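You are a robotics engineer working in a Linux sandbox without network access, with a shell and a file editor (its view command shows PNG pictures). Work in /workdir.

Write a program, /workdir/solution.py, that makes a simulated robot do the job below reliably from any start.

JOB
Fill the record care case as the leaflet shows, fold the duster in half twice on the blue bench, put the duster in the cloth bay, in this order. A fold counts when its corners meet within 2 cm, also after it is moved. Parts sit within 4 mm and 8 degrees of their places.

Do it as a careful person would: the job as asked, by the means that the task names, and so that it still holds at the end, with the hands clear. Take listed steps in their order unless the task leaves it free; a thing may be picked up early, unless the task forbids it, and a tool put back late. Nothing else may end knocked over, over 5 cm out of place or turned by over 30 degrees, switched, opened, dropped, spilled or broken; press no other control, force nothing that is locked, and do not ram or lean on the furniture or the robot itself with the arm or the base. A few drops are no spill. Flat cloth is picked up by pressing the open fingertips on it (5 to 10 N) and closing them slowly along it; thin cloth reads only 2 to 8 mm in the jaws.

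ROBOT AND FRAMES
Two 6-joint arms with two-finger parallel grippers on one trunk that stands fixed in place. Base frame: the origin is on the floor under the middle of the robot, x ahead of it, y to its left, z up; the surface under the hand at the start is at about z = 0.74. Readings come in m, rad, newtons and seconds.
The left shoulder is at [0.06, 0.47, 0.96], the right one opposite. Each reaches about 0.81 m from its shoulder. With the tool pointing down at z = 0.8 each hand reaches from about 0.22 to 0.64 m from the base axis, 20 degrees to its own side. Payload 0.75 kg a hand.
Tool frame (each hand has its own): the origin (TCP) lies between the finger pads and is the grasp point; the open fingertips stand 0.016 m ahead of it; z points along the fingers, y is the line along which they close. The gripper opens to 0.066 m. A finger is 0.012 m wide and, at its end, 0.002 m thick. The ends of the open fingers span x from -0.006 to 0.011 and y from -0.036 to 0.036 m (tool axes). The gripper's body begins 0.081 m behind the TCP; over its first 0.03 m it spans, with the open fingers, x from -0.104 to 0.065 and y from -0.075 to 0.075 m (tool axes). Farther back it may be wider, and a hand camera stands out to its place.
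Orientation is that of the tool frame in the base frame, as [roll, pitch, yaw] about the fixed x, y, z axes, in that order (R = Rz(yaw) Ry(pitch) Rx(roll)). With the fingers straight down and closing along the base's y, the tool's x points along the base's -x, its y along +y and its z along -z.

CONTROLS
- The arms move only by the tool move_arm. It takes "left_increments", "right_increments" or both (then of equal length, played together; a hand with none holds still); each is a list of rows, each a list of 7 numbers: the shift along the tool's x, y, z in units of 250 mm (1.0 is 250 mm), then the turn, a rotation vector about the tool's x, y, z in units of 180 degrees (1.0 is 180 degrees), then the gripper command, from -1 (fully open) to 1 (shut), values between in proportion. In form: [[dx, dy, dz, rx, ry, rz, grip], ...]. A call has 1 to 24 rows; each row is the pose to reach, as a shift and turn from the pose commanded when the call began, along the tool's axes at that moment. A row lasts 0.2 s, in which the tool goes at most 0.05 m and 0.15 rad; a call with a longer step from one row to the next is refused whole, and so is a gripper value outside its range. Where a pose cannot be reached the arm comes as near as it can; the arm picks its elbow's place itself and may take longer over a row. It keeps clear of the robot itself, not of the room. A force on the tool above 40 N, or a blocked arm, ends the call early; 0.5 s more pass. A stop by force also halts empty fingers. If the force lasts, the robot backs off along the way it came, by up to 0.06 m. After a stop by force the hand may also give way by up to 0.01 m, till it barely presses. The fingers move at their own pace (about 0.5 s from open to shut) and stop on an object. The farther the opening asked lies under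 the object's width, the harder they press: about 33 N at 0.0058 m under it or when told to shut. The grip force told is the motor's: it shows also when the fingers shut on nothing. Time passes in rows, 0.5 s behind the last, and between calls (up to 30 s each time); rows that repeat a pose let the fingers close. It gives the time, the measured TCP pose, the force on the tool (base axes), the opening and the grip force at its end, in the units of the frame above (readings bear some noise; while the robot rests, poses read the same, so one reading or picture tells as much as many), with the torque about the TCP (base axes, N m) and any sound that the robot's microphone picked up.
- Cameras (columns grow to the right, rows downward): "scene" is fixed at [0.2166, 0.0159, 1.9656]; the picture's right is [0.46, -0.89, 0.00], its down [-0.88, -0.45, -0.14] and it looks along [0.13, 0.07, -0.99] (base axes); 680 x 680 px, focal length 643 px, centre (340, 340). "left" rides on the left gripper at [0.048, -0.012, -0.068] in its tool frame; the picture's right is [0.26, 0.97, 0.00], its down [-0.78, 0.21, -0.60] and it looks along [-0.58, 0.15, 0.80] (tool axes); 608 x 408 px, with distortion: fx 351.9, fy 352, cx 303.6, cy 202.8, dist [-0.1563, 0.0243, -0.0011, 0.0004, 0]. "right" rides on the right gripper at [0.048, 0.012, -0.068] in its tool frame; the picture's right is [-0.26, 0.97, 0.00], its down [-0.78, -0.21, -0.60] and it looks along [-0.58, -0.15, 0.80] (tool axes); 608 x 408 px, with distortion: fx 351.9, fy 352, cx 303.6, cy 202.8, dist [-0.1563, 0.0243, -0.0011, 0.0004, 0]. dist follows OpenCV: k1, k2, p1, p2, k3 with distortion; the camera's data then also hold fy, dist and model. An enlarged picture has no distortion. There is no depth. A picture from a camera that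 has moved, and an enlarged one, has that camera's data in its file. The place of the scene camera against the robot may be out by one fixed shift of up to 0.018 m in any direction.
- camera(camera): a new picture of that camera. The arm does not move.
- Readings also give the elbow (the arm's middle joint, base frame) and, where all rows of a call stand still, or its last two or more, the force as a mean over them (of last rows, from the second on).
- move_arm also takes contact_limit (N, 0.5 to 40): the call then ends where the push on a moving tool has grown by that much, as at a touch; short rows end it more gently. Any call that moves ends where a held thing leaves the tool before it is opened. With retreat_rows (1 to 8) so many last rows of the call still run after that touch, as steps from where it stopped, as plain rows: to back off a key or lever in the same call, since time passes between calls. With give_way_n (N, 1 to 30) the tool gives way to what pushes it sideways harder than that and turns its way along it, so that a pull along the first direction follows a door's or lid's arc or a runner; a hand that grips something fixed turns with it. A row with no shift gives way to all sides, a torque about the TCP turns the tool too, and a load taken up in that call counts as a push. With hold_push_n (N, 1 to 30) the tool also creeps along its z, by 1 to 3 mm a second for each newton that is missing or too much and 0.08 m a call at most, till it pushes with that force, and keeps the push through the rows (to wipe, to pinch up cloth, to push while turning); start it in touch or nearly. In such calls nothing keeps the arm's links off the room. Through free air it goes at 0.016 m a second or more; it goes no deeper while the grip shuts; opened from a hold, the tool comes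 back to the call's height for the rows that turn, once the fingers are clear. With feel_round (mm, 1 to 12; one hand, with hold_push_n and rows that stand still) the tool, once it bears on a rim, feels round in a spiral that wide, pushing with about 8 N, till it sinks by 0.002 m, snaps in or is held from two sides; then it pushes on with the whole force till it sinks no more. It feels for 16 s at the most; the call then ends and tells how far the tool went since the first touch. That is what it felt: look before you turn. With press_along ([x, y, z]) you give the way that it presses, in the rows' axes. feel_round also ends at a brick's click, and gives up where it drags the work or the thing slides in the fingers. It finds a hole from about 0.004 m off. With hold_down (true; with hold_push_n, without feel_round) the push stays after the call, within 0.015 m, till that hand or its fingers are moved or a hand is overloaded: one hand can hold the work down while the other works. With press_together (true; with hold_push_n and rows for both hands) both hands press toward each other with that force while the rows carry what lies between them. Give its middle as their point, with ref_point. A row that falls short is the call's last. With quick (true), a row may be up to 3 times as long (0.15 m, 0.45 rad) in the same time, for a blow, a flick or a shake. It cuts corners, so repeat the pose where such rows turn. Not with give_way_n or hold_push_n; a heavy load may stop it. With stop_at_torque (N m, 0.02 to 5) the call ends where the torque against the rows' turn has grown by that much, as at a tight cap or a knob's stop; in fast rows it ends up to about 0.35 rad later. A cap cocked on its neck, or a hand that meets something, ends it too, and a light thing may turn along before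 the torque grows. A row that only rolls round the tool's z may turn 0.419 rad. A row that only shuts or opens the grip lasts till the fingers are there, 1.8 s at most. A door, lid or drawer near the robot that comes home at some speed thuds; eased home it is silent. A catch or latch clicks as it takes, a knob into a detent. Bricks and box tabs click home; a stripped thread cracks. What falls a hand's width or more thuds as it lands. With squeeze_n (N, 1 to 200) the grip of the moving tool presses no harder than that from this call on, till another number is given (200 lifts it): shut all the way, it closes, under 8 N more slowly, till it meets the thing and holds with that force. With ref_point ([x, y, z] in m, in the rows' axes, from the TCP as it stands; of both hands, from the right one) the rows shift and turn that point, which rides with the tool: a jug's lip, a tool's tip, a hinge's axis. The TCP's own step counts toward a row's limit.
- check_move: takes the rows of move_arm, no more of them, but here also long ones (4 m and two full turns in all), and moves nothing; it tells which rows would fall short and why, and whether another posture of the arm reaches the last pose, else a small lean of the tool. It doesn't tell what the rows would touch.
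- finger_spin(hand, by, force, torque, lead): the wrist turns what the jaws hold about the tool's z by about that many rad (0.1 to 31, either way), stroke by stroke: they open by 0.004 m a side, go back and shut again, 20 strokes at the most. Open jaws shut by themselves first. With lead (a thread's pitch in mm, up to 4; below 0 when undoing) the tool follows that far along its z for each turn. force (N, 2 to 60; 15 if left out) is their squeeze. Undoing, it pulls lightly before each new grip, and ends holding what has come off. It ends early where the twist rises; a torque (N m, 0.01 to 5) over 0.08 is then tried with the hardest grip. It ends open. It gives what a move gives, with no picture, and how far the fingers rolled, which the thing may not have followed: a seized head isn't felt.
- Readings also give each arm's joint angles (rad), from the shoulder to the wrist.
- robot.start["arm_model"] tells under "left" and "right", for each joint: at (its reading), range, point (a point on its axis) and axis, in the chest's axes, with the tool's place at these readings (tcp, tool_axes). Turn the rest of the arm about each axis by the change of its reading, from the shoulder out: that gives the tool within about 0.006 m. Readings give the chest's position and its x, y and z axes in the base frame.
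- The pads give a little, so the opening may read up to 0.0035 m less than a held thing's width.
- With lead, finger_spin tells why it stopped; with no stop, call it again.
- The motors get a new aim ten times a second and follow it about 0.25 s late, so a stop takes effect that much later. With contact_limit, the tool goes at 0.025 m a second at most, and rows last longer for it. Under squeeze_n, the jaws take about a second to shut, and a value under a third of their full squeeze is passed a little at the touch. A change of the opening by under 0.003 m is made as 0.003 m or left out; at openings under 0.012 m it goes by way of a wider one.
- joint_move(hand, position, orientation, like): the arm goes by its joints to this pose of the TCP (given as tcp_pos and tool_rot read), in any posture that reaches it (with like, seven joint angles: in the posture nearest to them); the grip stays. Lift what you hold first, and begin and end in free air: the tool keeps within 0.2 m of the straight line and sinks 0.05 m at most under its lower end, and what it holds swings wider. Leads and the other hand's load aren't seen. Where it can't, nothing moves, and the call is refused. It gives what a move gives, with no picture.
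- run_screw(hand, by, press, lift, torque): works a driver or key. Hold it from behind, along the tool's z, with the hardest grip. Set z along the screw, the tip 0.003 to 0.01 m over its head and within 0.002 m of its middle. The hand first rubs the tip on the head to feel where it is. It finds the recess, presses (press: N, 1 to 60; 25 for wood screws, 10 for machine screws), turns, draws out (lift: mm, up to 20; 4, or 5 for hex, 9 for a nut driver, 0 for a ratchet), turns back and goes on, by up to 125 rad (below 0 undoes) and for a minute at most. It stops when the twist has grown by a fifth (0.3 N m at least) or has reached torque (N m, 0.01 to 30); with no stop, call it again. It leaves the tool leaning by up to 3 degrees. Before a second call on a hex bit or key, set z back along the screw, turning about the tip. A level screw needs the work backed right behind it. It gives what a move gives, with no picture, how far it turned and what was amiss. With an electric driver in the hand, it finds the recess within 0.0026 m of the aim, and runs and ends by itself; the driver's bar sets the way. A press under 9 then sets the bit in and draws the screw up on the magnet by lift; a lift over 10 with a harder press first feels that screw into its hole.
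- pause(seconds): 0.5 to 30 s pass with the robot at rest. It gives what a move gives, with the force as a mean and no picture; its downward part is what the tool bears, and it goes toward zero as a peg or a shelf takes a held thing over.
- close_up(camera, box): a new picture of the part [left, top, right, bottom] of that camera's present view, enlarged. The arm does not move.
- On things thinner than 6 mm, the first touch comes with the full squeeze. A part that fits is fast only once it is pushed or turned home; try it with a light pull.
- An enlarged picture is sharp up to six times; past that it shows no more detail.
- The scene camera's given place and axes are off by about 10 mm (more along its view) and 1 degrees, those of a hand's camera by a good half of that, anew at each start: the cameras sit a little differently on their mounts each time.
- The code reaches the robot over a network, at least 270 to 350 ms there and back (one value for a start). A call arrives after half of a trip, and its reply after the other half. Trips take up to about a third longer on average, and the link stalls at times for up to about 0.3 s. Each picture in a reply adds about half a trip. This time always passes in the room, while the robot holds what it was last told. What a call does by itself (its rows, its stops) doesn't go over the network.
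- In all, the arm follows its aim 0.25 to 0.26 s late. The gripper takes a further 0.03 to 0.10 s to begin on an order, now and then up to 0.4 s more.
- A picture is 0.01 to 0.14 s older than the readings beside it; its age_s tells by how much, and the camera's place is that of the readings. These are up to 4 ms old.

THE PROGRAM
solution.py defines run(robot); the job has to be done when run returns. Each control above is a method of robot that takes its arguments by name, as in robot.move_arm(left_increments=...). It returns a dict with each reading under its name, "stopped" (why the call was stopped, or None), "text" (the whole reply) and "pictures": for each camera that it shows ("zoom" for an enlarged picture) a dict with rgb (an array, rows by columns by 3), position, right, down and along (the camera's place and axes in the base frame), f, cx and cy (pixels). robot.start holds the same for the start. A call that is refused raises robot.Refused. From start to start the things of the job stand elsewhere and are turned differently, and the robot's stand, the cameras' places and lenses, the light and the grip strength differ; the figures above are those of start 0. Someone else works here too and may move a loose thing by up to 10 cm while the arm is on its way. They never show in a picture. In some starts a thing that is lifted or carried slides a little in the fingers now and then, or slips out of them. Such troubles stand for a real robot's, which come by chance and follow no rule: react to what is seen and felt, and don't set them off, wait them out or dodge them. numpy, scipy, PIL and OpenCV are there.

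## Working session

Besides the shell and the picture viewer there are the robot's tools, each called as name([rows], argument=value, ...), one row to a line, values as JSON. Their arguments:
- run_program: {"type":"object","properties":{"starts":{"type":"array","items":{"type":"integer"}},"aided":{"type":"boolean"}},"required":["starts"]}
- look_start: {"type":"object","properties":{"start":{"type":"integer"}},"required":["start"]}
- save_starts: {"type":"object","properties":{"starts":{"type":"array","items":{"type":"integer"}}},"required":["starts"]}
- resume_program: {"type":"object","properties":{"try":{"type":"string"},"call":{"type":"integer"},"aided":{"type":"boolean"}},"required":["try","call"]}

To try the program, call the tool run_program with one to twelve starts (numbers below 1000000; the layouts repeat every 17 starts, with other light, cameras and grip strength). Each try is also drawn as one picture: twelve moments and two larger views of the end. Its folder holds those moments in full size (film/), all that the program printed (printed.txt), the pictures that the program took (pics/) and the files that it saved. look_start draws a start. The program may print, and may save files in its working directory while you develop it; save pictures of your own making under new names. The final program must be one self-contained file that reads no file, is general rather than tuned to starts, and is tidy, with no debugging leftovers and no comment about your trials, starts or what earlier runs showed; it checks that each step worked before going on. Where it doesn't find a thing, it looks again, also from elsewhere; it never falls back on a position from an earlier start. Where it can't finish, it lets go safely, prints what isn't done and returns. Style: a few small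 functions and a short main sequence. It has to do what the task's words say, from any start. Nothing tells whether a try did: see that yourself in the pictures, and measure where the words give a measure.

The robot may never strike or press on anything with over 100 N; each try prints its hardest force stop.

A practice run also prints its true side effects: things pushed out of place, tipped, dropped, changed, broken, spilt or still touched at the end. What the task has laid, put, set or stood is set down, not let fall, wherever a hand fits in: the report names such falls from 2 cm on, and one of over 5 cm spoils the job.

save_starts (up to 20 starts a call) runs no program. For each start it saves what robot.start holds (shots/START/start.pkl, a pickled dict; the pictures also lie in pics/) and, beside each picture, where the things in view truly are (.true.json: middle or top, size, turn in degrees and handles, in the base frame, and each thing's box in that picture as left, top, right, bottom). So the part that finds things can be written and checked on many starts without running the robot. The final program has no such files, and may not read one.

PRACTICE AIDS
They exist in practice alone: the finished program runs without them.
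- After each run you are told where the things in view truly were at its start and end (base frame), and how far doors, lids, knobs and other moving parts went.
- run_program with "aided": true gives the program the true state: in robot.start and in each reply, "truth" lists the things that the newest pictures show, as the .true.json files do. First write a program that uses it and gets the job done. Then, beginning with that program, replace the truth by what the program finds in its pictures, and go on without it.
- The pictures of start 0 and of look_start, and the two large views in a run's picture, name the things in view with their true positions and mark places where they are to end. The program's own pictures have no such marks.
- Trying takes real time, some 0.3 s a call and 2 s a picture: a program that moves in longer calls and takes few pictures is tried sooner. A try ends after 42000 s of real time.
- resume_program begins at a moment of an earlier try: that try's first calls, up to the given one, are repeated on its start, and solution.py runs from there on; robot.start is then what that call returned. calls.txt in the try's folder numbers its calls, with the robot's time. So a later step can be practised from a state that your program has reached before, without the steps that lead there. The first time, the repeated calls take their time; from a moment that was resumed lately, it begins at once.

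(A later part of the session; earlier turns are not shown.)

View /workdir/v/m0.png

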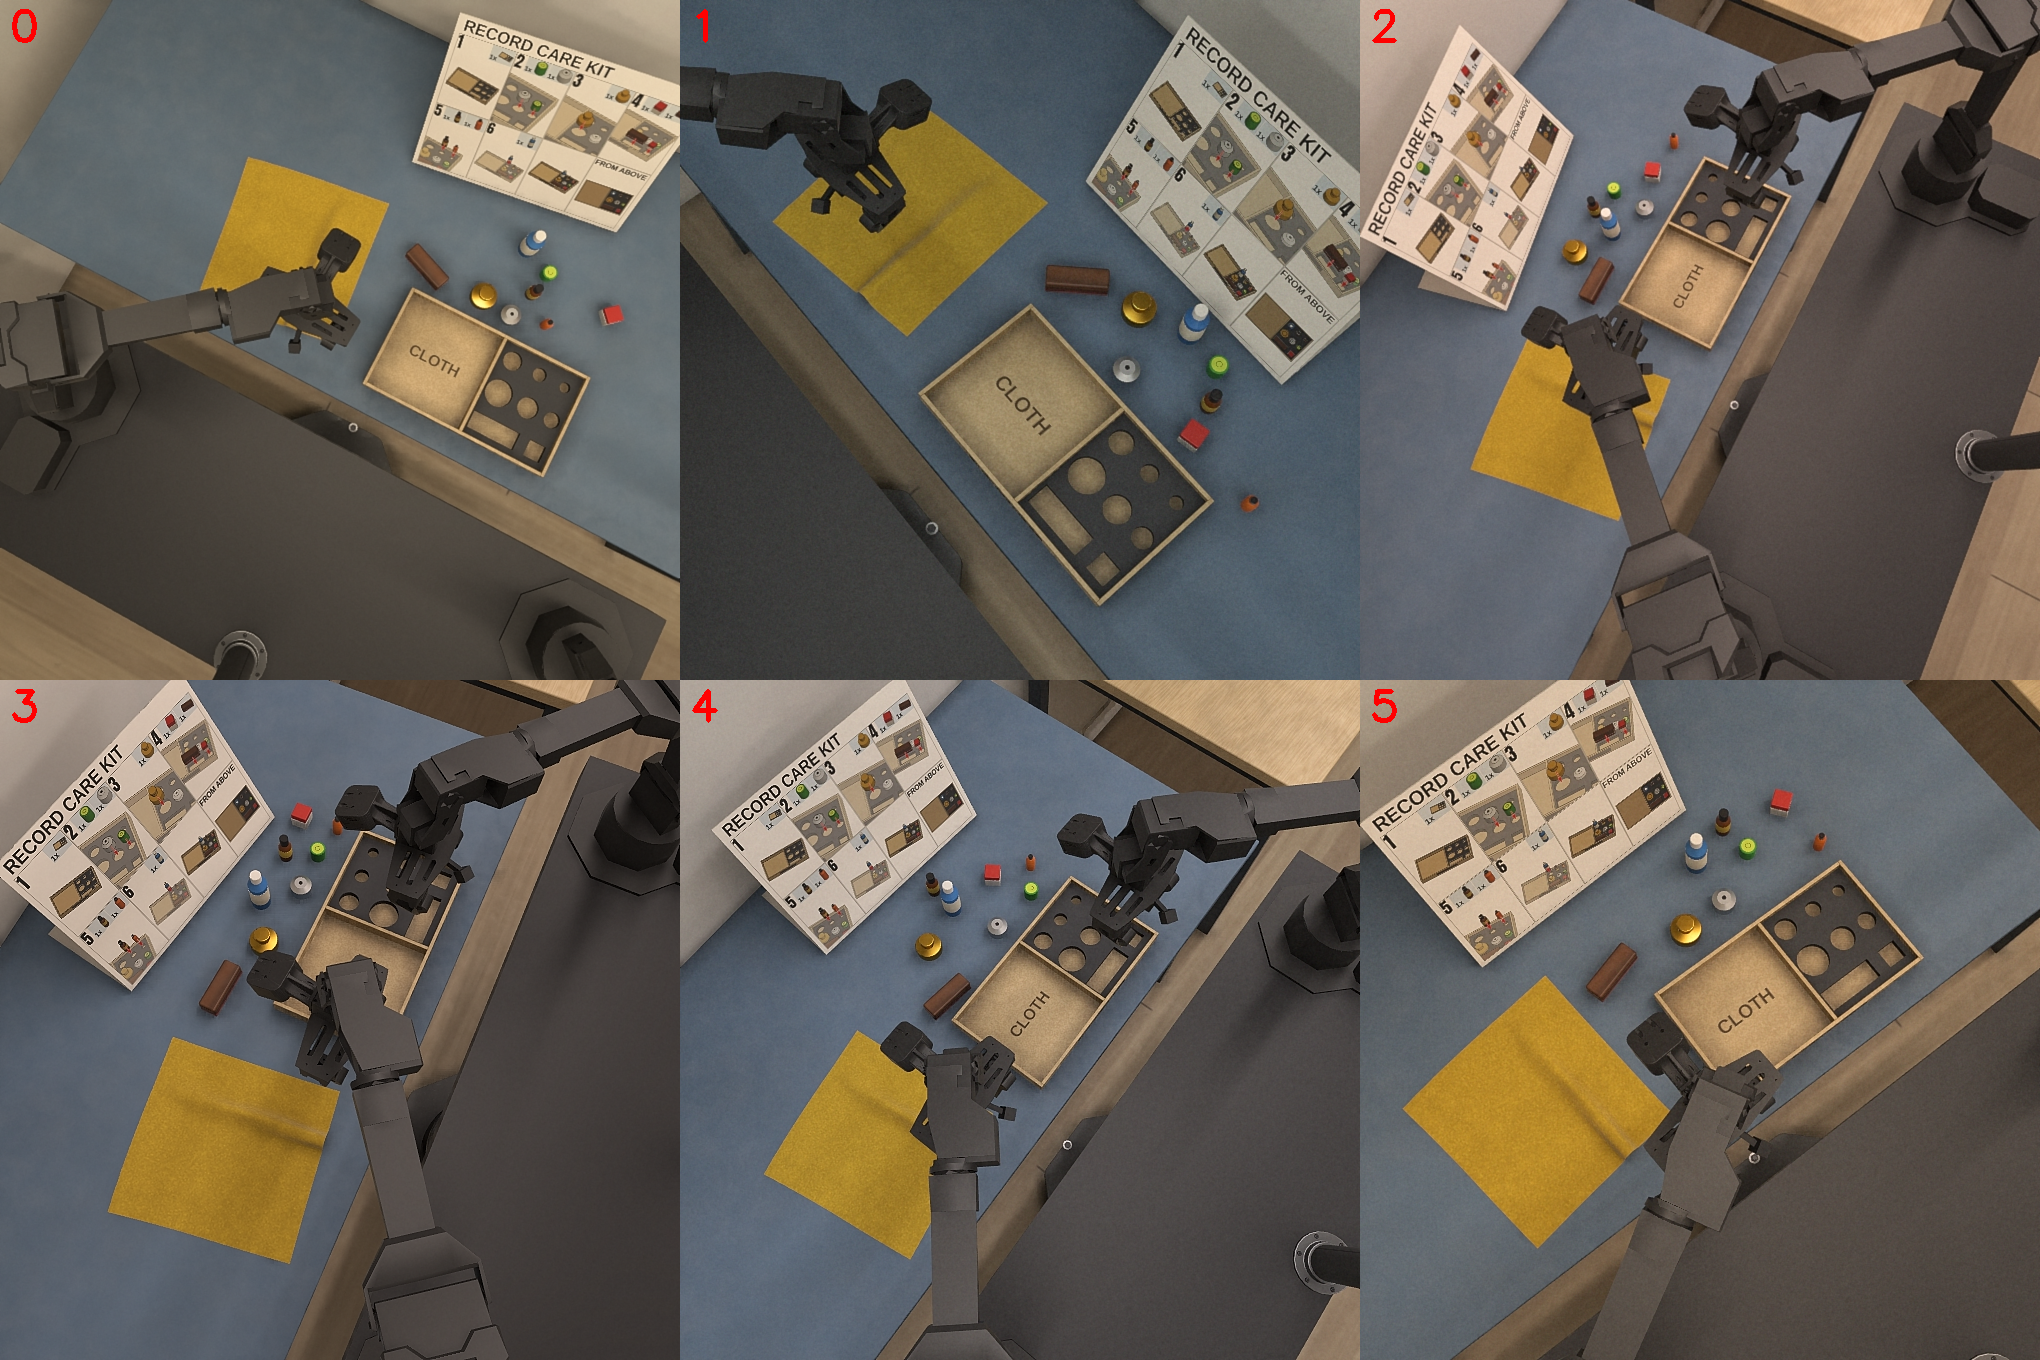

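View /workdir/v/m1.png

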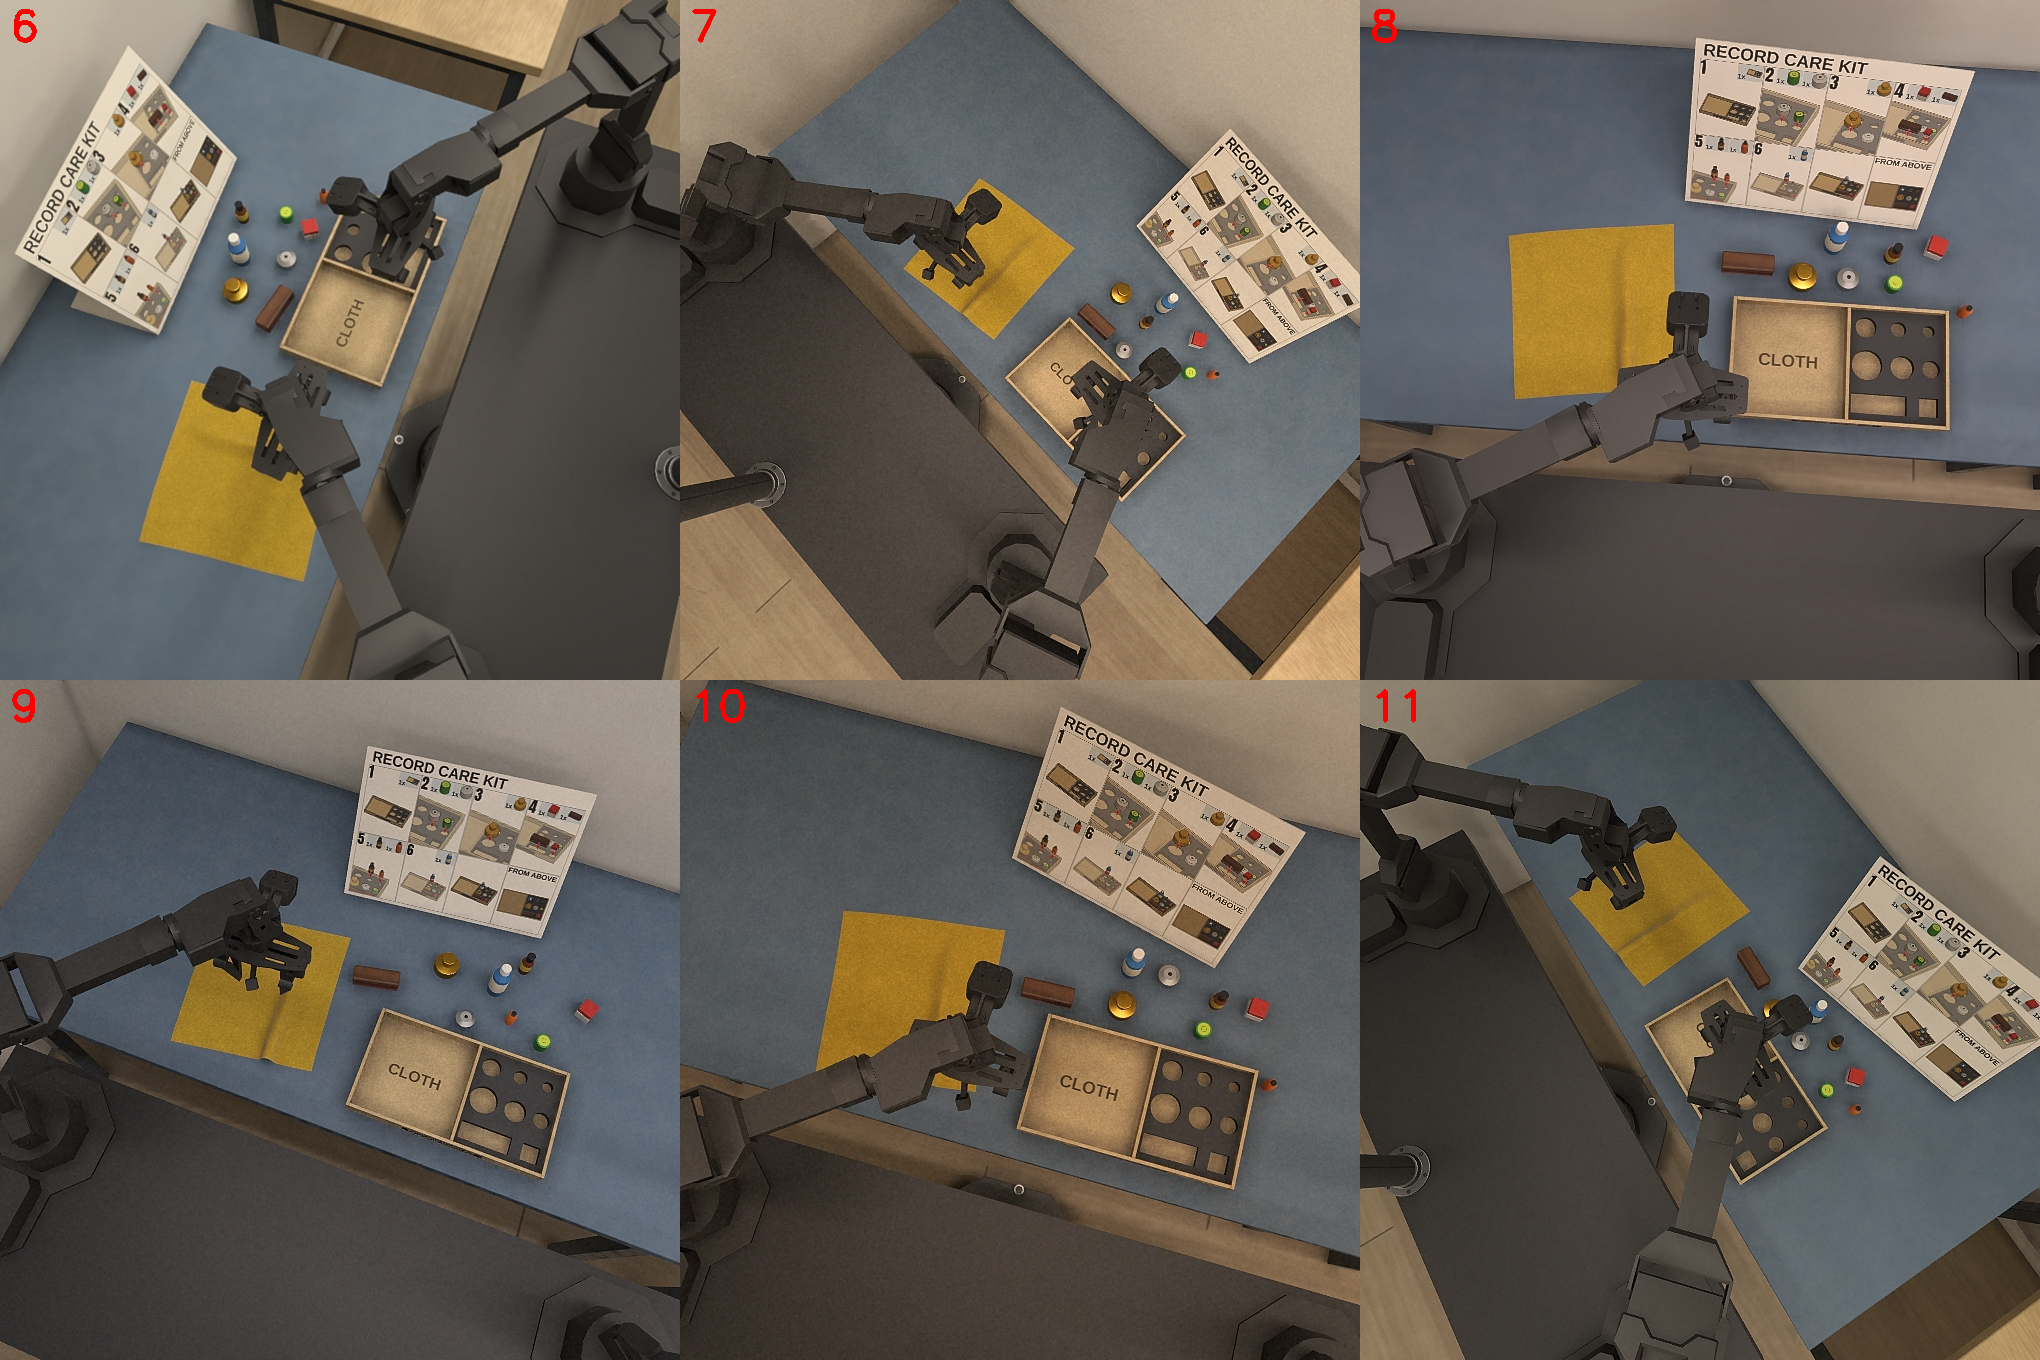

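View /workdir/v/m2.png

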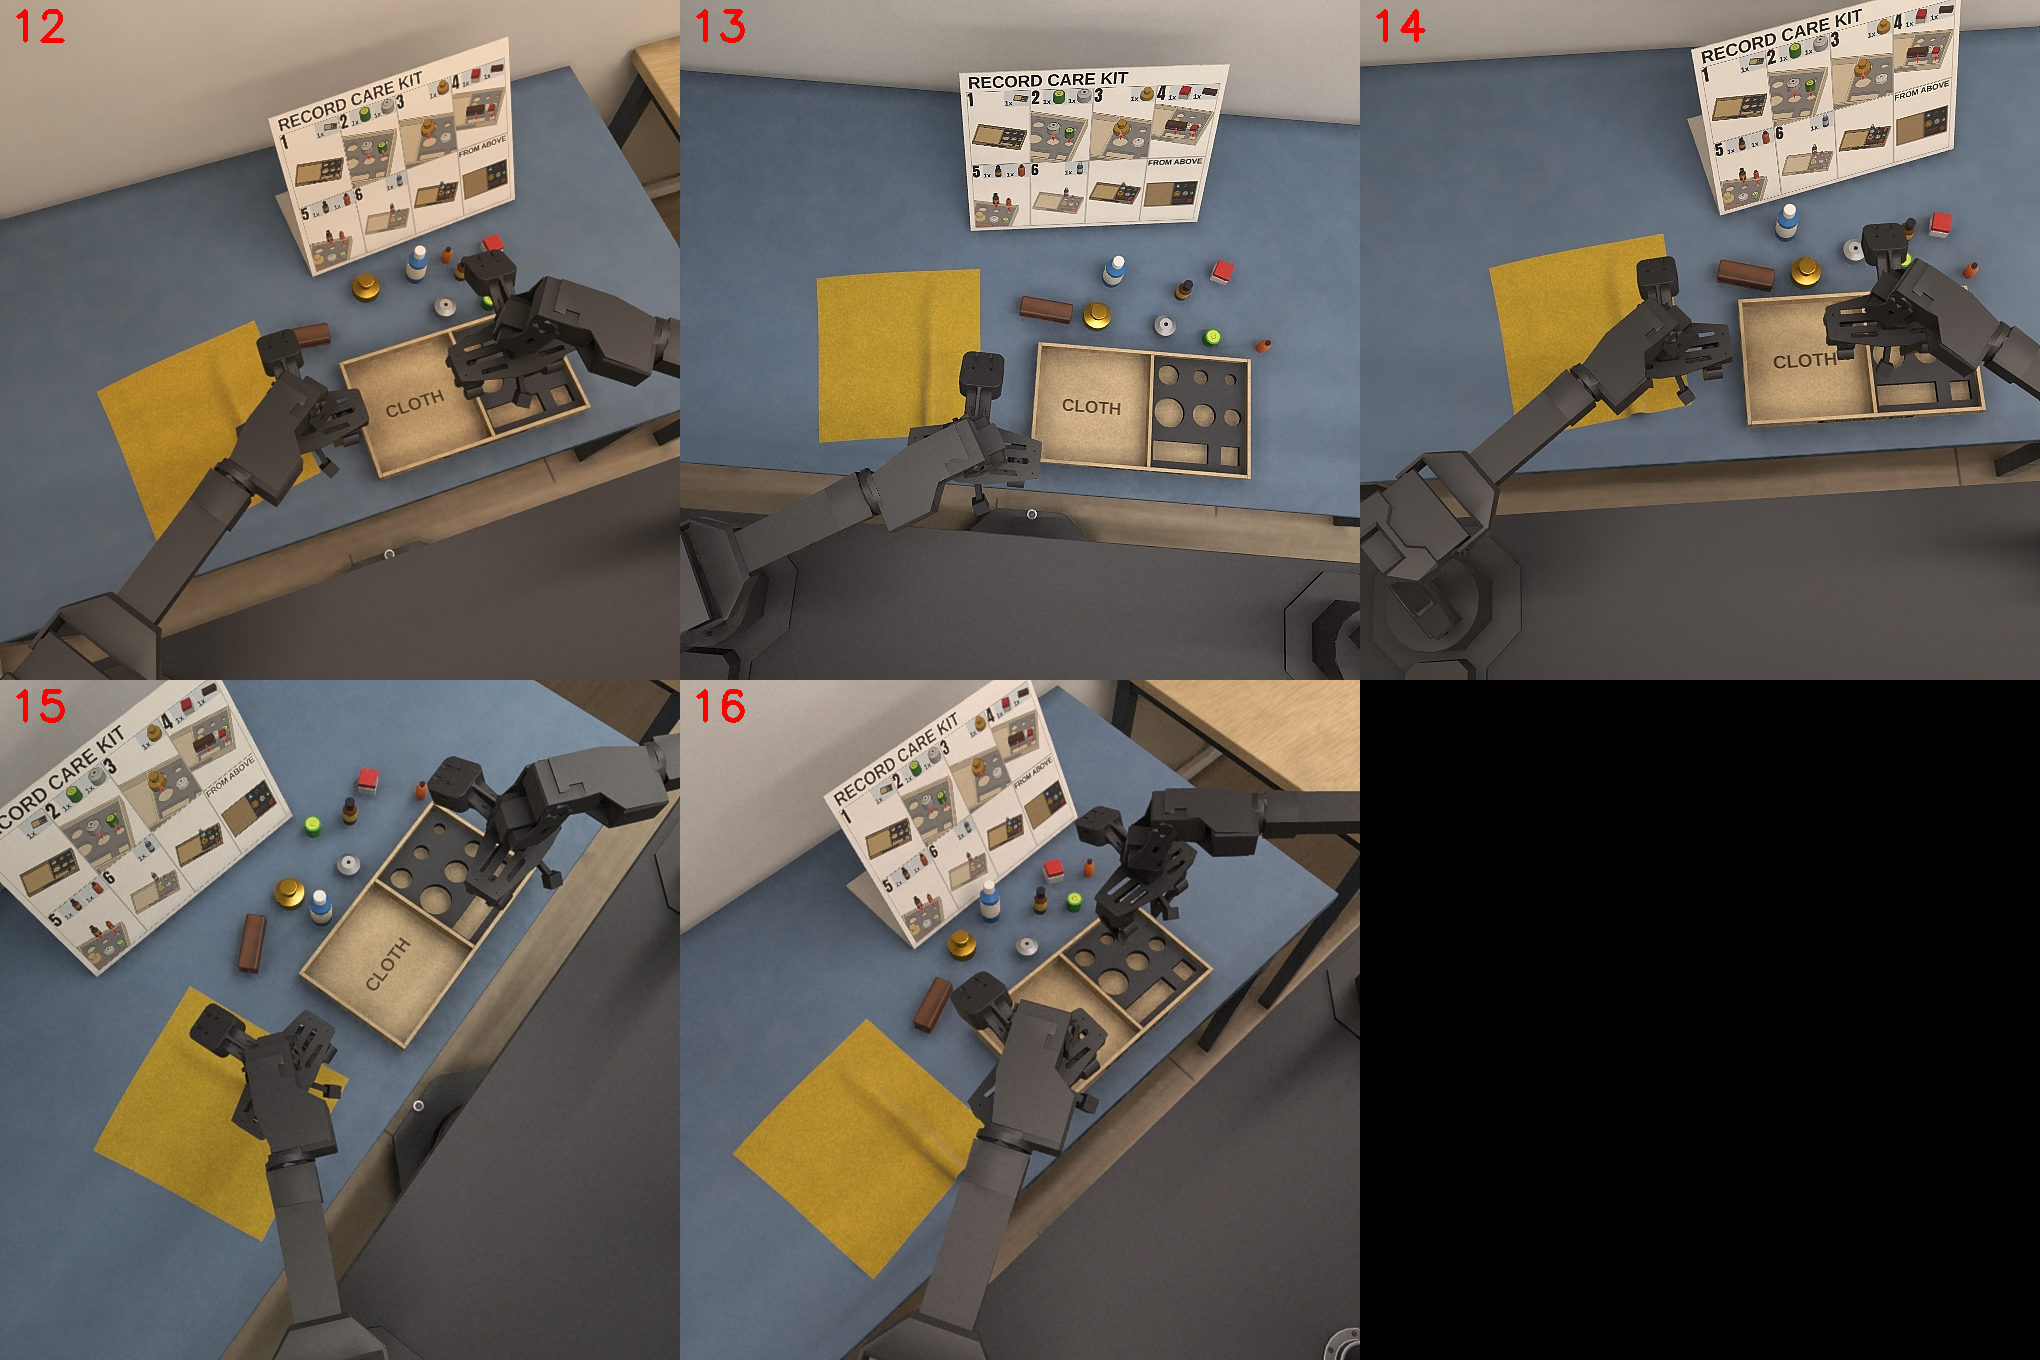

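```bash
cd /workdir; cat > solution.py <<'EOF'
import numpy as np, pickle
def proj(p,X):
    d=np.array(X)-p['position']; z=d@p['along']
    return np.array([p['cx']+p['f']*(d@p['right'])/z,p['cy']+p['f']*(d@p['down'])/z])
def run(robot):
    p=robot.start['pictures']['scene']
    print(robot.start.get('truth'))
    print([a for a in dir(robot) if not a.startswith('_')])
    for X,h in (([0.79,-0.204,0.873],150),([0.79,-0.1,0.873],80),([0.79,-0.3,0.873],80),([0.4,-0.24,0.76],70),([0.6,-0.17,0.76],110)):
        c=proj(p,X); h=h*p['f']/650
        c=np.clip(c,h,680-h)
        r=robot.close_up(camera='scene',box=[int(c[0]-h),int(c[1]-h),int(c[0]+h),int(c[1]+h)])
        z=r['pictures']['zoom']
        print(r['text'],{k:(v if k!='rgb' else v.shape) for k,v in z.items()}, r.keys())
EOF
```

```text
(no output)
```

run_program(starts=[11], aided=true)

```text
start 11: the program ran to its end; ended at 3 s after 5 calls; force stops 0; side effects: none; picture: runs/003_start11/film.png
truly, at the start (base frame, m): wash bottle middle [0.615, -0.135, 0.788], turned -82.0 degrees; stylus fluid bottle middle [0.616, -0.207, 0.771], turned -72.0 degrees; stylus brush middle [0.572, -0.339, 0.761], turned -104.0 degrees; record weight middle [0.55, -0.083, 0.762], turned -79.0 degrees; single adapter middle [0.558, -0.165, 0.754], turned -93.0 degrees; bubble level middle [0.545, -0.278, 0.753], turned -67.0 degrees; record brush middle [0.564, 0.022, 0.755], turned -92.0 degrees; spare stylus pod middle [0.611, -0.286, 0.756], turned -49.0 degrees; duster middle [0.47, 0.271, 0.742], its own corners [[0.301, 0.39, 0.741], [0.341, 0.115, 0.741], [0.637, 0.146, 0.741], [0.594, 0.438, 0.741]], 98% lying open; blue bench top [0.625, 0.1, 0.74], turned -90.0 degrees;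 cloth bay top [0.4, -0.071, 0.746], turned -90.0 degrees; record care case middle [0.4, -0.155, 0.755], turned -90.0 degrees; leaflet middle [0.796, -0.204, 0.873], turned -75.0 degrees
truly, at the end (base frame, m): wash bottle middle [0.615, -0.135, 0.788], turned -82.0 degrees; stylus fluid bottle middle [0.616, -0.207, 0.771], turned -72.0 degrees; stylus brush middle [0.572, -0.339, 0.761], turned -104.0 degrees; record weight middle [0.55, -0.083, 0.762], turned -79.0 degrees; single adapter middle [0.558, -0.165, 0.754], turned -93.0 degrees; bubble level middle [0.545, -0.278, 0.753], turned -67.0 degrees; record brush middle [0.564, 0.022, 0.755], turned -92.0 degrees; spare stylus pod middle [0.611, -0.286, 0.756], turned -49.0 degrees; duster middle [0.47, 0.271, 0.742], its own corners [[0.301, 0.39, 0.741], [0.341, 0.115, 0.741], [0.637, 0.146, 0.741], [0.594, 0.438, 0.741]], 98% lying open; blue bench top [0.625, 0.1, 0.74], turned -90.0 degrees; cloth bay top [0.4, -0.071, 0.746], turned -90.0 degrees; record care case middle [0.4, -0.155, 0.755], turned -90.0 degrees; leaflet middle [0.796, -0.204, 0.873], turned -75.0 degrees
h', 'top': [0.625, 0.1, 0.74], 'size': [1.46, 0.71], 'yaw': -90.0}, {'name': 'cloth bay', 'top': [0.4, -0.071, 0.746], 'size': [0.188, 0.191], 'yaw': -90.0}, {'name': 'record care case', 'centre': [0.4, -0.155, 0.755], 'size': [0.37, 0.205, 0.03], 'yaw': -90.0, 'tilt': 0, 'foot_top_z': [0.74, 0.77]}, {'name': 'leaflet', 'centre': [0.796, -0.204, 0.873], 'size': [0.42, 0.193, 0.265], 'yaw': -75.0, 'tilt': 0, 'foot_top_z': [0.74, 1.005]}]
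['Refused', 'start']
2.85 times; it has an f, cx and cy of its own {'position': array([ 0.2616, -0.2698,  1.8248]), 'right': array([ 0.8608, -0.5089,  0.    ]), 'down': array([-0.4905, -0.8296, -0.2669]), 'along': array([ 0.1358,  0.2298, -0.9637]), 'f': 1476.7, 'cx': -278.8, 'cy': 429.6, 'age_s': 0.101, 'rgb': (680, 680, 3)} dict_keys(['stopped', 'text', '2.85 times; it has an f, cx and cy of its own', 'truth', 'pictures'])
5.31 times; it has an f, cx and cy of its own {'position': array([ 0.2616, -0.2698,  1.8248]), 'right': array([ 0.8608, -0.5089,  0.    ]), 'down': array([-0.4905, -0.8296, -0.2669]), 'along': array([ 0.1358,  0.2298, -0.9637]), 'f': 2757.2, 'cx': -645.5, 'cy': 733.1, 'age_s': 0.109, 'rgb': (680, 680, 3)} dict_keys(['stopped', 'text', '5.31 times; it has an f, cx and cy of its own', 'truth', 'pictures'])
5.31 times; it has an f, cx and cy of its own {'position': array([ 0.2616, -0.2698,  1.8248]), 'right': array([ 0.8608, -0.5089,  0.    ]), 'down': array([-0.4905, -0.8296, -0.2669]), 'along': array([ 0.1358,  0.2298, -0.9637]), 'f': 2757.2, 'cx': -977.5, 'cy': 286.9, 'age_s': 0.106, 'rgb': (680, 680, 3)} dict_keys(['stopped', 'text', '5.31 times; it has an f, cx and cy of its own', 'truth', 'pictures'])
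6.07 times; it has an f, cx and cy of its own {'position': array([ 0.2616, -0.2698,  1.8248]), 'right': array([ 0.8608, -0.5089,  0.    ]), 'down': array([-0.4905, -0.8296, -0.2669]), 'along': array([ 0.1358,  0.2298, -0.9637]), 'f': 3151.1, 'cx': 30.4, 'cy': -230.7, 'age_s': 0.084, 'rgb': (680, 680, 3)} dict_keys(['stopped', 'text', '6.07 times; it has an f, cx and cy of its own', 'truth', 'pictures'])
3.86 times; it has an f, cx and cy of its own {'position': array([ 0.2616, -0.2698,  1.8248]), 'right': array([ 0.8608, -0.5089,  0.    ]), 'down': array([-0.4905, -0.8296, -0.2669]), 'along': array([ 0.1358,  0.2298, -0.9637]), 'f': 2005.2, 'cx': -98.5, 'cy': 278.2, 'age_s': 0.055, 'rgb': (680, 680, 3)} dict_keys(['stopped', 'text', '3.86 times; it has an f, cx and cy of its own', 'truth', 'pictures'])
```

```bash
cd /workdir; ls -R runs/003_start11 | head -50; cat runs/003_start11/calls.txt
```

```text
runs/003_start11:
calls.txt
film
film.png
pics
printed.txt
solution.py

runs/003_start11/film:
00_0s.png
01_0s.png
02_0s.png
03_0s.png
04_0s.png
05_0s.png
06_3s.png
07_3s.png
08_3s.png
09_3s.png
10_3s.png
11_3s.png

runs/003_start11/pics:
000_left.json
000_left.png
000_right.json
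000_right.png
000_scene.json
000_scene.png
001_zoom.json
001_zoom.png
002_zoom.json
002_zoom.png
003_zoom.json
003_zoom.png
004_zoom.json
004_zoom.png
005_zoom.json
005_zoom.png
1 0.2 s close_up
2 0.7 s close_up
3 1.3 s close_up
4 1.8 s close_up
5 2.4 s close_up
```

View /workdir/runs/003_start11/film.png

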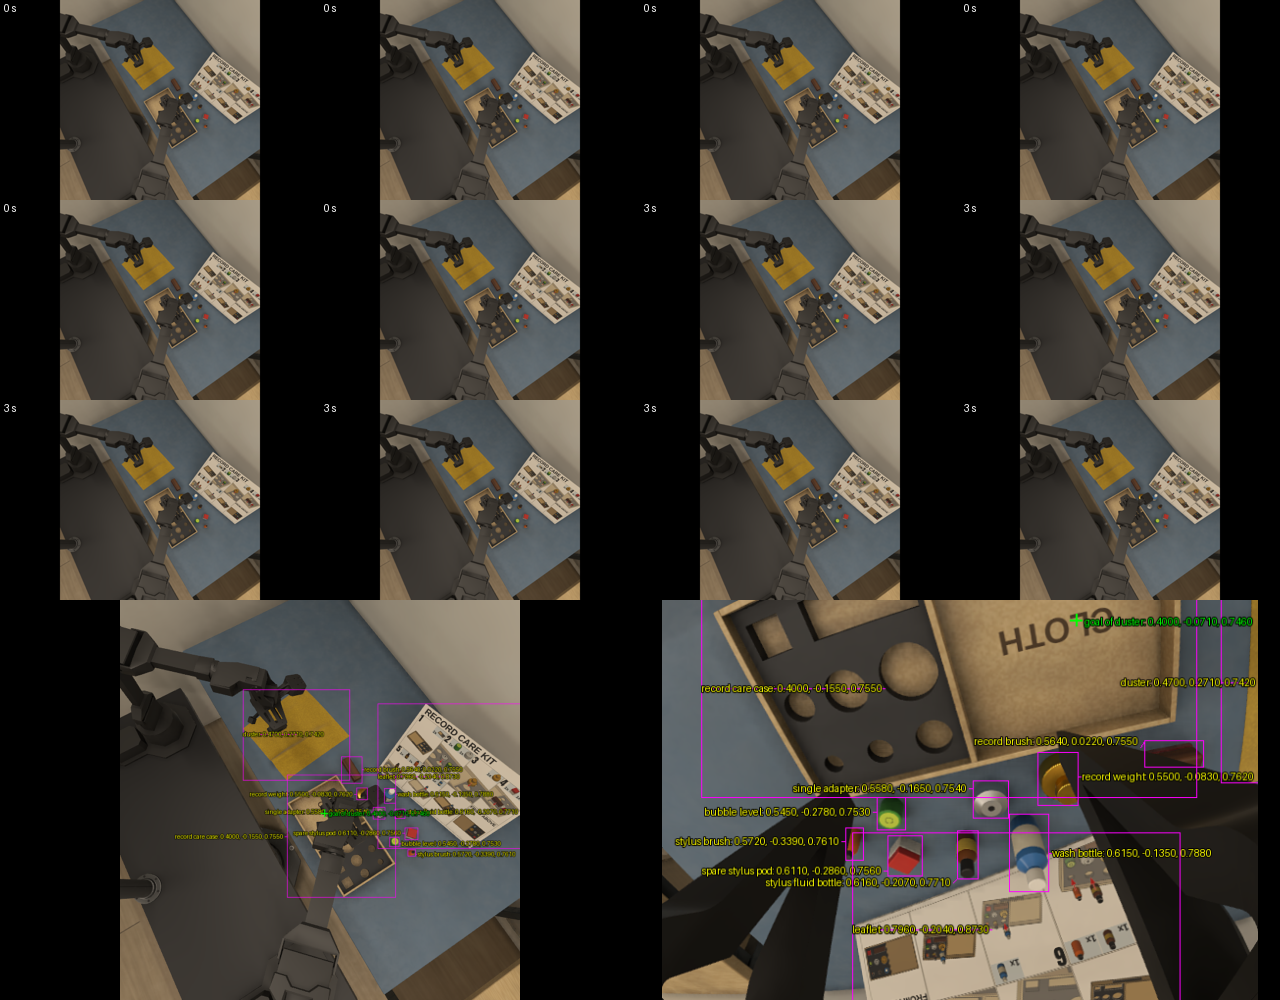

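View /workdir/runs/003_start11/pics/001_zoom.png

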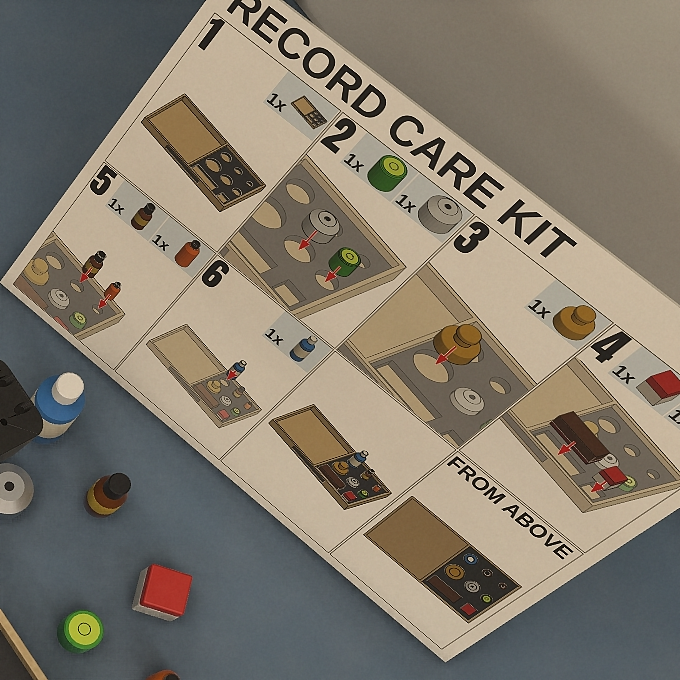

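View /workdir/runs/003_start11/pics/003_zoom.png

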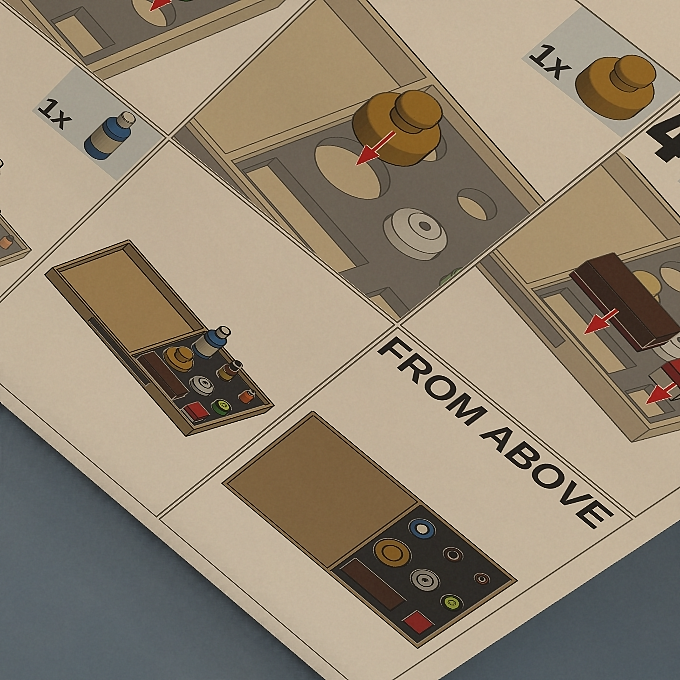

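View /workdir/runs/003_start11/pics/005_zoom.png

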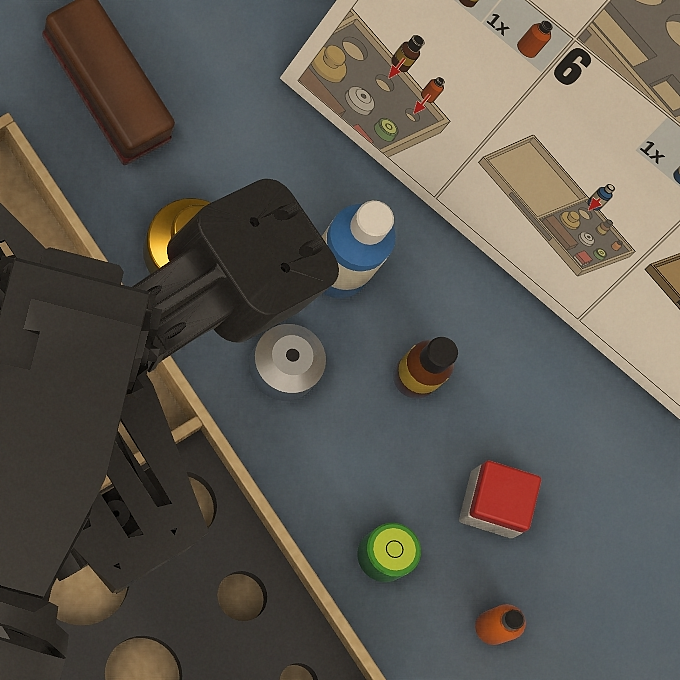

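```bash
cd /workdir
cat > solution.py <<'EOF'
import numpy as np, pickle
def run(robot):
    def show(r):
        print('---'); print(r['text']); print([k for k in r.keys()], list(r['pictures'].keys()), r['stopped'])
    r=robot.move_arm(right_increments=[[0,0,0,0,0,0,-1]]*2); show(r)
    r=robot.move_arm(right_increments=[[0,0.16*i,0,0,0,0,-1] for i in range(1,12)]); show(r)
    r=robot.pause(seconds=1); show(r)
    r=robot.check_move(right_increments=[[-1.6,0,0,0,0,0,-1]]); show(r)
    r=robot.check_move(right_increments=[[-0.4,0,0.8,0,0,0,-1]]); show(r)
    r=robot.joint_move(hand='left',position=[0.3,0.55,1.0],orientation=[np.pi,0,np.pi]); show(r)
    r=robot.camera(camera='right'); show(r)
    print({k:v for k,v in r['pictures']['right'].items() if k!='rgb'})
    r=robot.close_up(camera='right',box=[0,0,608,408]); show(r)
    print({k:(v if k!='rgb' else v.shape) for k,v in r['pictures']['zoom'].items()})
    r=robot.close_up(camera='right',box=[200,100,400,300]); show(r)
    print({k:(v if k!='rgb' else v.shape) for k,v in r['pictures']['zoom'].items()})
EOF
```

```text
(no output)
```

run_program(starts=[0])

```text
start 0: the program ran to its end; ended at 10 s after 9 calls; force stops 0; side effects: none; picture: runs/004_start0/film.png
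truly, at the start (base frame, m): wash bottle middle [0.678, -0.133, 0.788], turned -106.0 degrees; stylus fluid bottle middle [0.601, -0.178, 0.771], turned -86.0 degrees; stylus brush middle [0.559, -0.227, 0.761], turned -109.0 degrees; record weight middle [0.553, -0.098, 0.762], turned -86.0 degrees; single adapter middle [0.544, -0.159, 0.754], turned -90.0 degrees; bubble level middle [0.65, -0.189, 0.753], turned -57.0 degrees; record brush middle [0.554, 0.023, 0.755], turned -112.0 degrees; spare stylus pod middle [0.63, -0.328, 0.756], turned -48.0 degrees; duster middle [0.47, 0.271, 0.742], its own corners [[0.301, 0.39, 0.741], [0.341, 0.115, 0.741], [0.637, 0.146, 0.741], [0.594, 0.438, 0.741]], 98% lying open; blue bench top [0.625, 0.1, 0.74], turned -90.0 degrees; cloth bay top [0.4, -0.071, 0.746], turned -90.0 degrees; record care case middle [0.4, -0.155, 0.755], turned -90.0 degrees
truly, at the end (base frame, m): wash bottle middle [0.678, -0.133, 0.788], turned -106.0 degrees; stylus fluid bottle middle [0.601, -0.178, 0.771], turned -86.0 degrees; stylus brush middle [0.559, -0.227, 0.761], turned -109.0 degrees; record weight middle [0.553, -0.098, 0.762], turned -86.0 degrees; single adapter middle [0.544, -0.159, 0.754], turned -90.0 degrees; bubble level middle [0.65, -0.189, 0.753], turned -57.0 degrees; record brush middle [0.554, 0.023, 0.755], turned -112.0 degrees; spare stylus pod middle [0.63, -0.328, 0.756], turned -48.0 degrees; duster middle [0.47, 0.271, 0.742], its own corners [[0.301, 0.39, 0.741], [0.341, 0.115, 0.741], [0.637, 0.146, 0.741], [0.594, 0.438, 0.741]], 98% lying open; blue bench top [0.625, 0.1, 0.74], turned -90.0 degrees; cloth bay top [0.4, -0.071, 0.746], turned -90.0 degrees; record care case middle [0.4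, -0.155, 0.755], turned -90.0 degrees
 posture reaches the last pose from here)
['stopped', 'text', 'right hand would fall short', 'pictures'] [] None
---
every row is in reach
['stopped', 'text', 'every row is in reach', 'pictures'] [] None
---
clock: 8.8
left_tcp_pos: [0.301, 0.5494, 0.9944]
left_tool_rot: [-3.133, -0.023, 3.142]
left_force: [9.2, 1.9, 2.7]
left_moment: [-0.18, 0.29, 0.03]
left_opening: 0.066
left_gripper_force: 0.0
left_joint angles: [-0.319, -0.304, 0.0, 2.11, 0.002, 1.361, -0.319]
left_elbow: [0.0292, 0.4599, 1.2638]
right_tcp_pos: [0.3323, -0.275, 1.0141]
right_tool_rot: [3.136, -0.017, 3.141]
right_force: [-4.7, -4.3, -2.3]
right_moment: [0.07, -0.19, 0.01]
right_opening: 0.066
right_gripper_force: 0.0
right_joint angles: [0.613, -0.061, 0.0, 1.796, 0.014, 1.419, 0.611]
right_elbow: [0.0941, -0.4462, 1.263]
chest position: [0.0001, -0.0001, 0.9602]
chest axes: [[1.0, 0.0001, 0.0], [-0.0001, 1.0, 0.0], [0.0, 0.0, 1.0]]
['stopped', 'text', 'clock', 'left_tcp_pos', 'left_tool_rot', 'left_force', 'left_moment', 'left_opening', 'left_gripper_force', 'left_joint angles', 'left_elbow', 'right_tcp_pos', 'right_tool_rot', 'right_force', 'right_moment', 'right_opening', 'right_gripper_force', 'right_joint angles', 'right_elbow', 'chest position', 'chest axes', 'pictures'] [] None
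---
taken
['stopped', 'text', 'taken', 'pictures'] ['right'] None
{'position': array([ 0.2856, -0.2627,  1.0822]), 'right': array([2.571e-01, 9.664e-01, 2.000e-04]), 'down': array([ 0.7869, -0.2094,  0.5806]), 'along': array([ 0.5611, -0.1492, -0.8142]), 'f': 351.9, 'cx': 303.6, 'cy': 202.8, 'fy': 352.0, 'dist': array([-0.1563,  0.0243, -0.0011,  0.0004,  0.    ]), 'model': 'radial', 'age_s': 0.048}
---
0.80 times; it has an f, cx and cy of its own
['stopped', 'text', '0.80 times; it has an f, cx and cy of its own', 'pictures'] ['zoom'] None
{'position': array([ 0.2857, -0.2626,  1.0823]), 'right': array([2.571e-01, 9.664e-01, 3.000e-04]), 'down': array([ 0.7868, -0.2094,  0.5806]), 'along': array([ 0.5611, -0.1491, -0.8142]), 'f': 283.0, 'cx': 304.2, 'cy': 202.1, 'age_s': 0.023, 'rgb': (410, 608, 3)}
---
1.99 times; it has an f, cx and cy of its own
['stopped', 'text', '1.99 times; it has an f, cx and cy of its own', 'pictures'] ['zoom'] None
{'position': array([ 0.2857, -0.2626,  1.0823]), 'right': array([2.571e-01, 9.664e-01, 3.000e-04]), 'down': array([ 0.7868, -0.2094,  0.5806]), 'along': array([ 0.5612, -0.149 , -0.8142]), 'f': 701.5, 'cx': 311.7, 'cy': 210.3, 'age_s': 0.045, 'rgb': (410, 608, 3)}
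```

```bash
cd /workdir; d=$(ls -d runs/* | tail -1); cat $d/printed.txt | grep -v "^left_\|chest" | cut -c1-420; cat $d/calls.txt; ls $d/pics
```

```text
---
clock: 1.1
right_tcp_pos: [0.3301, -0.7122, 1.0068]
right_tool_rot: [3.119, -0.025, 3.14]
right_force: [1.2, -1.3, 1.1]
right_mean force: [1.46, -0.53, 1.41]
right_moment: [0.06, 0.14, -0.03]
right_opening: 0.066
right_gripper_force: 0.0
right_joint angles: [-0.731, 0.047, 0.0, 1.691, 0.0, 1.438, -0.731]
right_elbow: [0.1149, -0.519, 1.2569]
right joints allow a turn about the tool's z of: [3.665, -2.269]
---
clock: 4.1
right_tcp_pos: [0.3318, -0.2775, 1.0136]
right_tool_rot: [3.138, -0.019, 3.14]
right_force: [-7.8, -5.2, -4.6]
right_moment: [0.06, -0.27, 0.01]
right_opening: 0.066
right_gripper_force: 0.0
right_joint angles: [0.607, -0.065, 0.0, 1.801, 0.014, 1.417, 0.607]
right_elbow: [0.093, -0.447, 1.2629]
right joints allow a turn about the tool's z of: [2.443, -3.665]
---
clock: 5.8
right_tcp_pos: [0.3321, -0.2754, 1.0137]
right_tool_rot: [3.138, -0.019, 3.14]
right_force: [-7.5, -6.1, -4.1]
right_mean force: [-6.72, -5.89, -4.27]
right_moment: [0.12, -0.24, 0.05]
right_opening: 0.066
right_gripper_force: 0.1
right_joint angles: [0.613, -0.061, 0.0, 1.798, 0.014, 1.419, 0.611]
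right_elbow: [0.0941, -0.4462, 1.263]
---
right hand would fall short: row 1 (row 1: the arm is stretched; short by 0.159 m and 0.0 rad; no clear posture reaches the last pose from here)
['stopped', 'text', 'right hand would fall short', 'pictures'] [] None
---
every row is in reach
['stopped', 'text', 'every row is in reach', 'pictures'] [] None
---
clock: 8.8
right_tcp_pos: [0.3323, -0.275, 1.0141]
right_tool_rot: [3.136, -0.017, 3.141]
right_force: [-4.7, -4.3, -2.3]
right_moment: [0.07, -0.19, 0.01]
right_opening: 0.066
right_gripper_force: 0.0
right_joint angles: [0.613, -0.061, 0.0, 1.796, 0.014, 1.419, 0.611]
right_elbow: [0.0941, -0.4462, 1.263]
---
taken
['stopped', 'text', 'taken', 'pictures'] ['right'] None
{'position': array([ 0.2856, -0.2627,  1.0822]), 'right': array([2.571e-01, 9.664e-01, 2.000e-04]), 'down': array([ 0.7869, -0.2094,  0.5806]), 'along': array([ 0.5611, -0.1492, -0.8142]), 'f': 351.9, 'cx': 303.6, 'cy': 202.8, 'fy': 352.0, 'dist': array([-0.1563,  0.0243, -0.0011,  0.0004,  0.    ]), 'model': 'radial', 'age_s': 0.048}
---
0.80 times; it has an f, cx and cy of its own
['stopped', 'text', '0.80 times; it has an f, cx and cy of its own', 'pictures'] ['zoom'] None
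{'position': array([ 0.2857, -0.2626,  1.0823]), 'right': array([2.571e-01, 9.664e-01, 3.000e-04]), 'down': array([ 0.7868, -0.2094,  0.5806]), 'along': array([ 0.5611, -0.1491, -0.8142]), 'f': 283.0, 'cx': 304.2, 'cy': 202.1, 'age_s': 0.023, 'rgb': (410, 608, 3)}
---
1.99 times; it has an f, cx and cy of its own
['stopped', 'text', '1.99 times; it has an f, cx and cy of its own', 'pictures'] ['zoom'] None
{'position': array([ 0.2857, -0.2626,  1.0823]), 'right': array([2.571e-01, 9.664e-01, 3.000e-04]), 'down': array([ 0.7868, -0.2094,  0.5806]), 'along': array([ 0.5612, -0.149 , -0.8142]), 'f': 701.5, 'cx': 311.7, 'cy': 210.3, 'age_s': 0.045, 'rgb': (410, 608, 3)}
1 1.1 s move_arm
2 4.1 s move_arm
3 5.8 s pause
4 6.1 s check_move
5 6.4 s check_move
6 8.8 s joint_move
7 9.0 s camera
8 9.5 s close_up
9 9.9 s close_up
000_left.json
000_left.png
000_right.json
000_right.png
000_scene.json
000_scene.png
008_right.json
008_right.png
009_zoom.json
009_zoom.png
010_zoom.json
010_zoom.png
```

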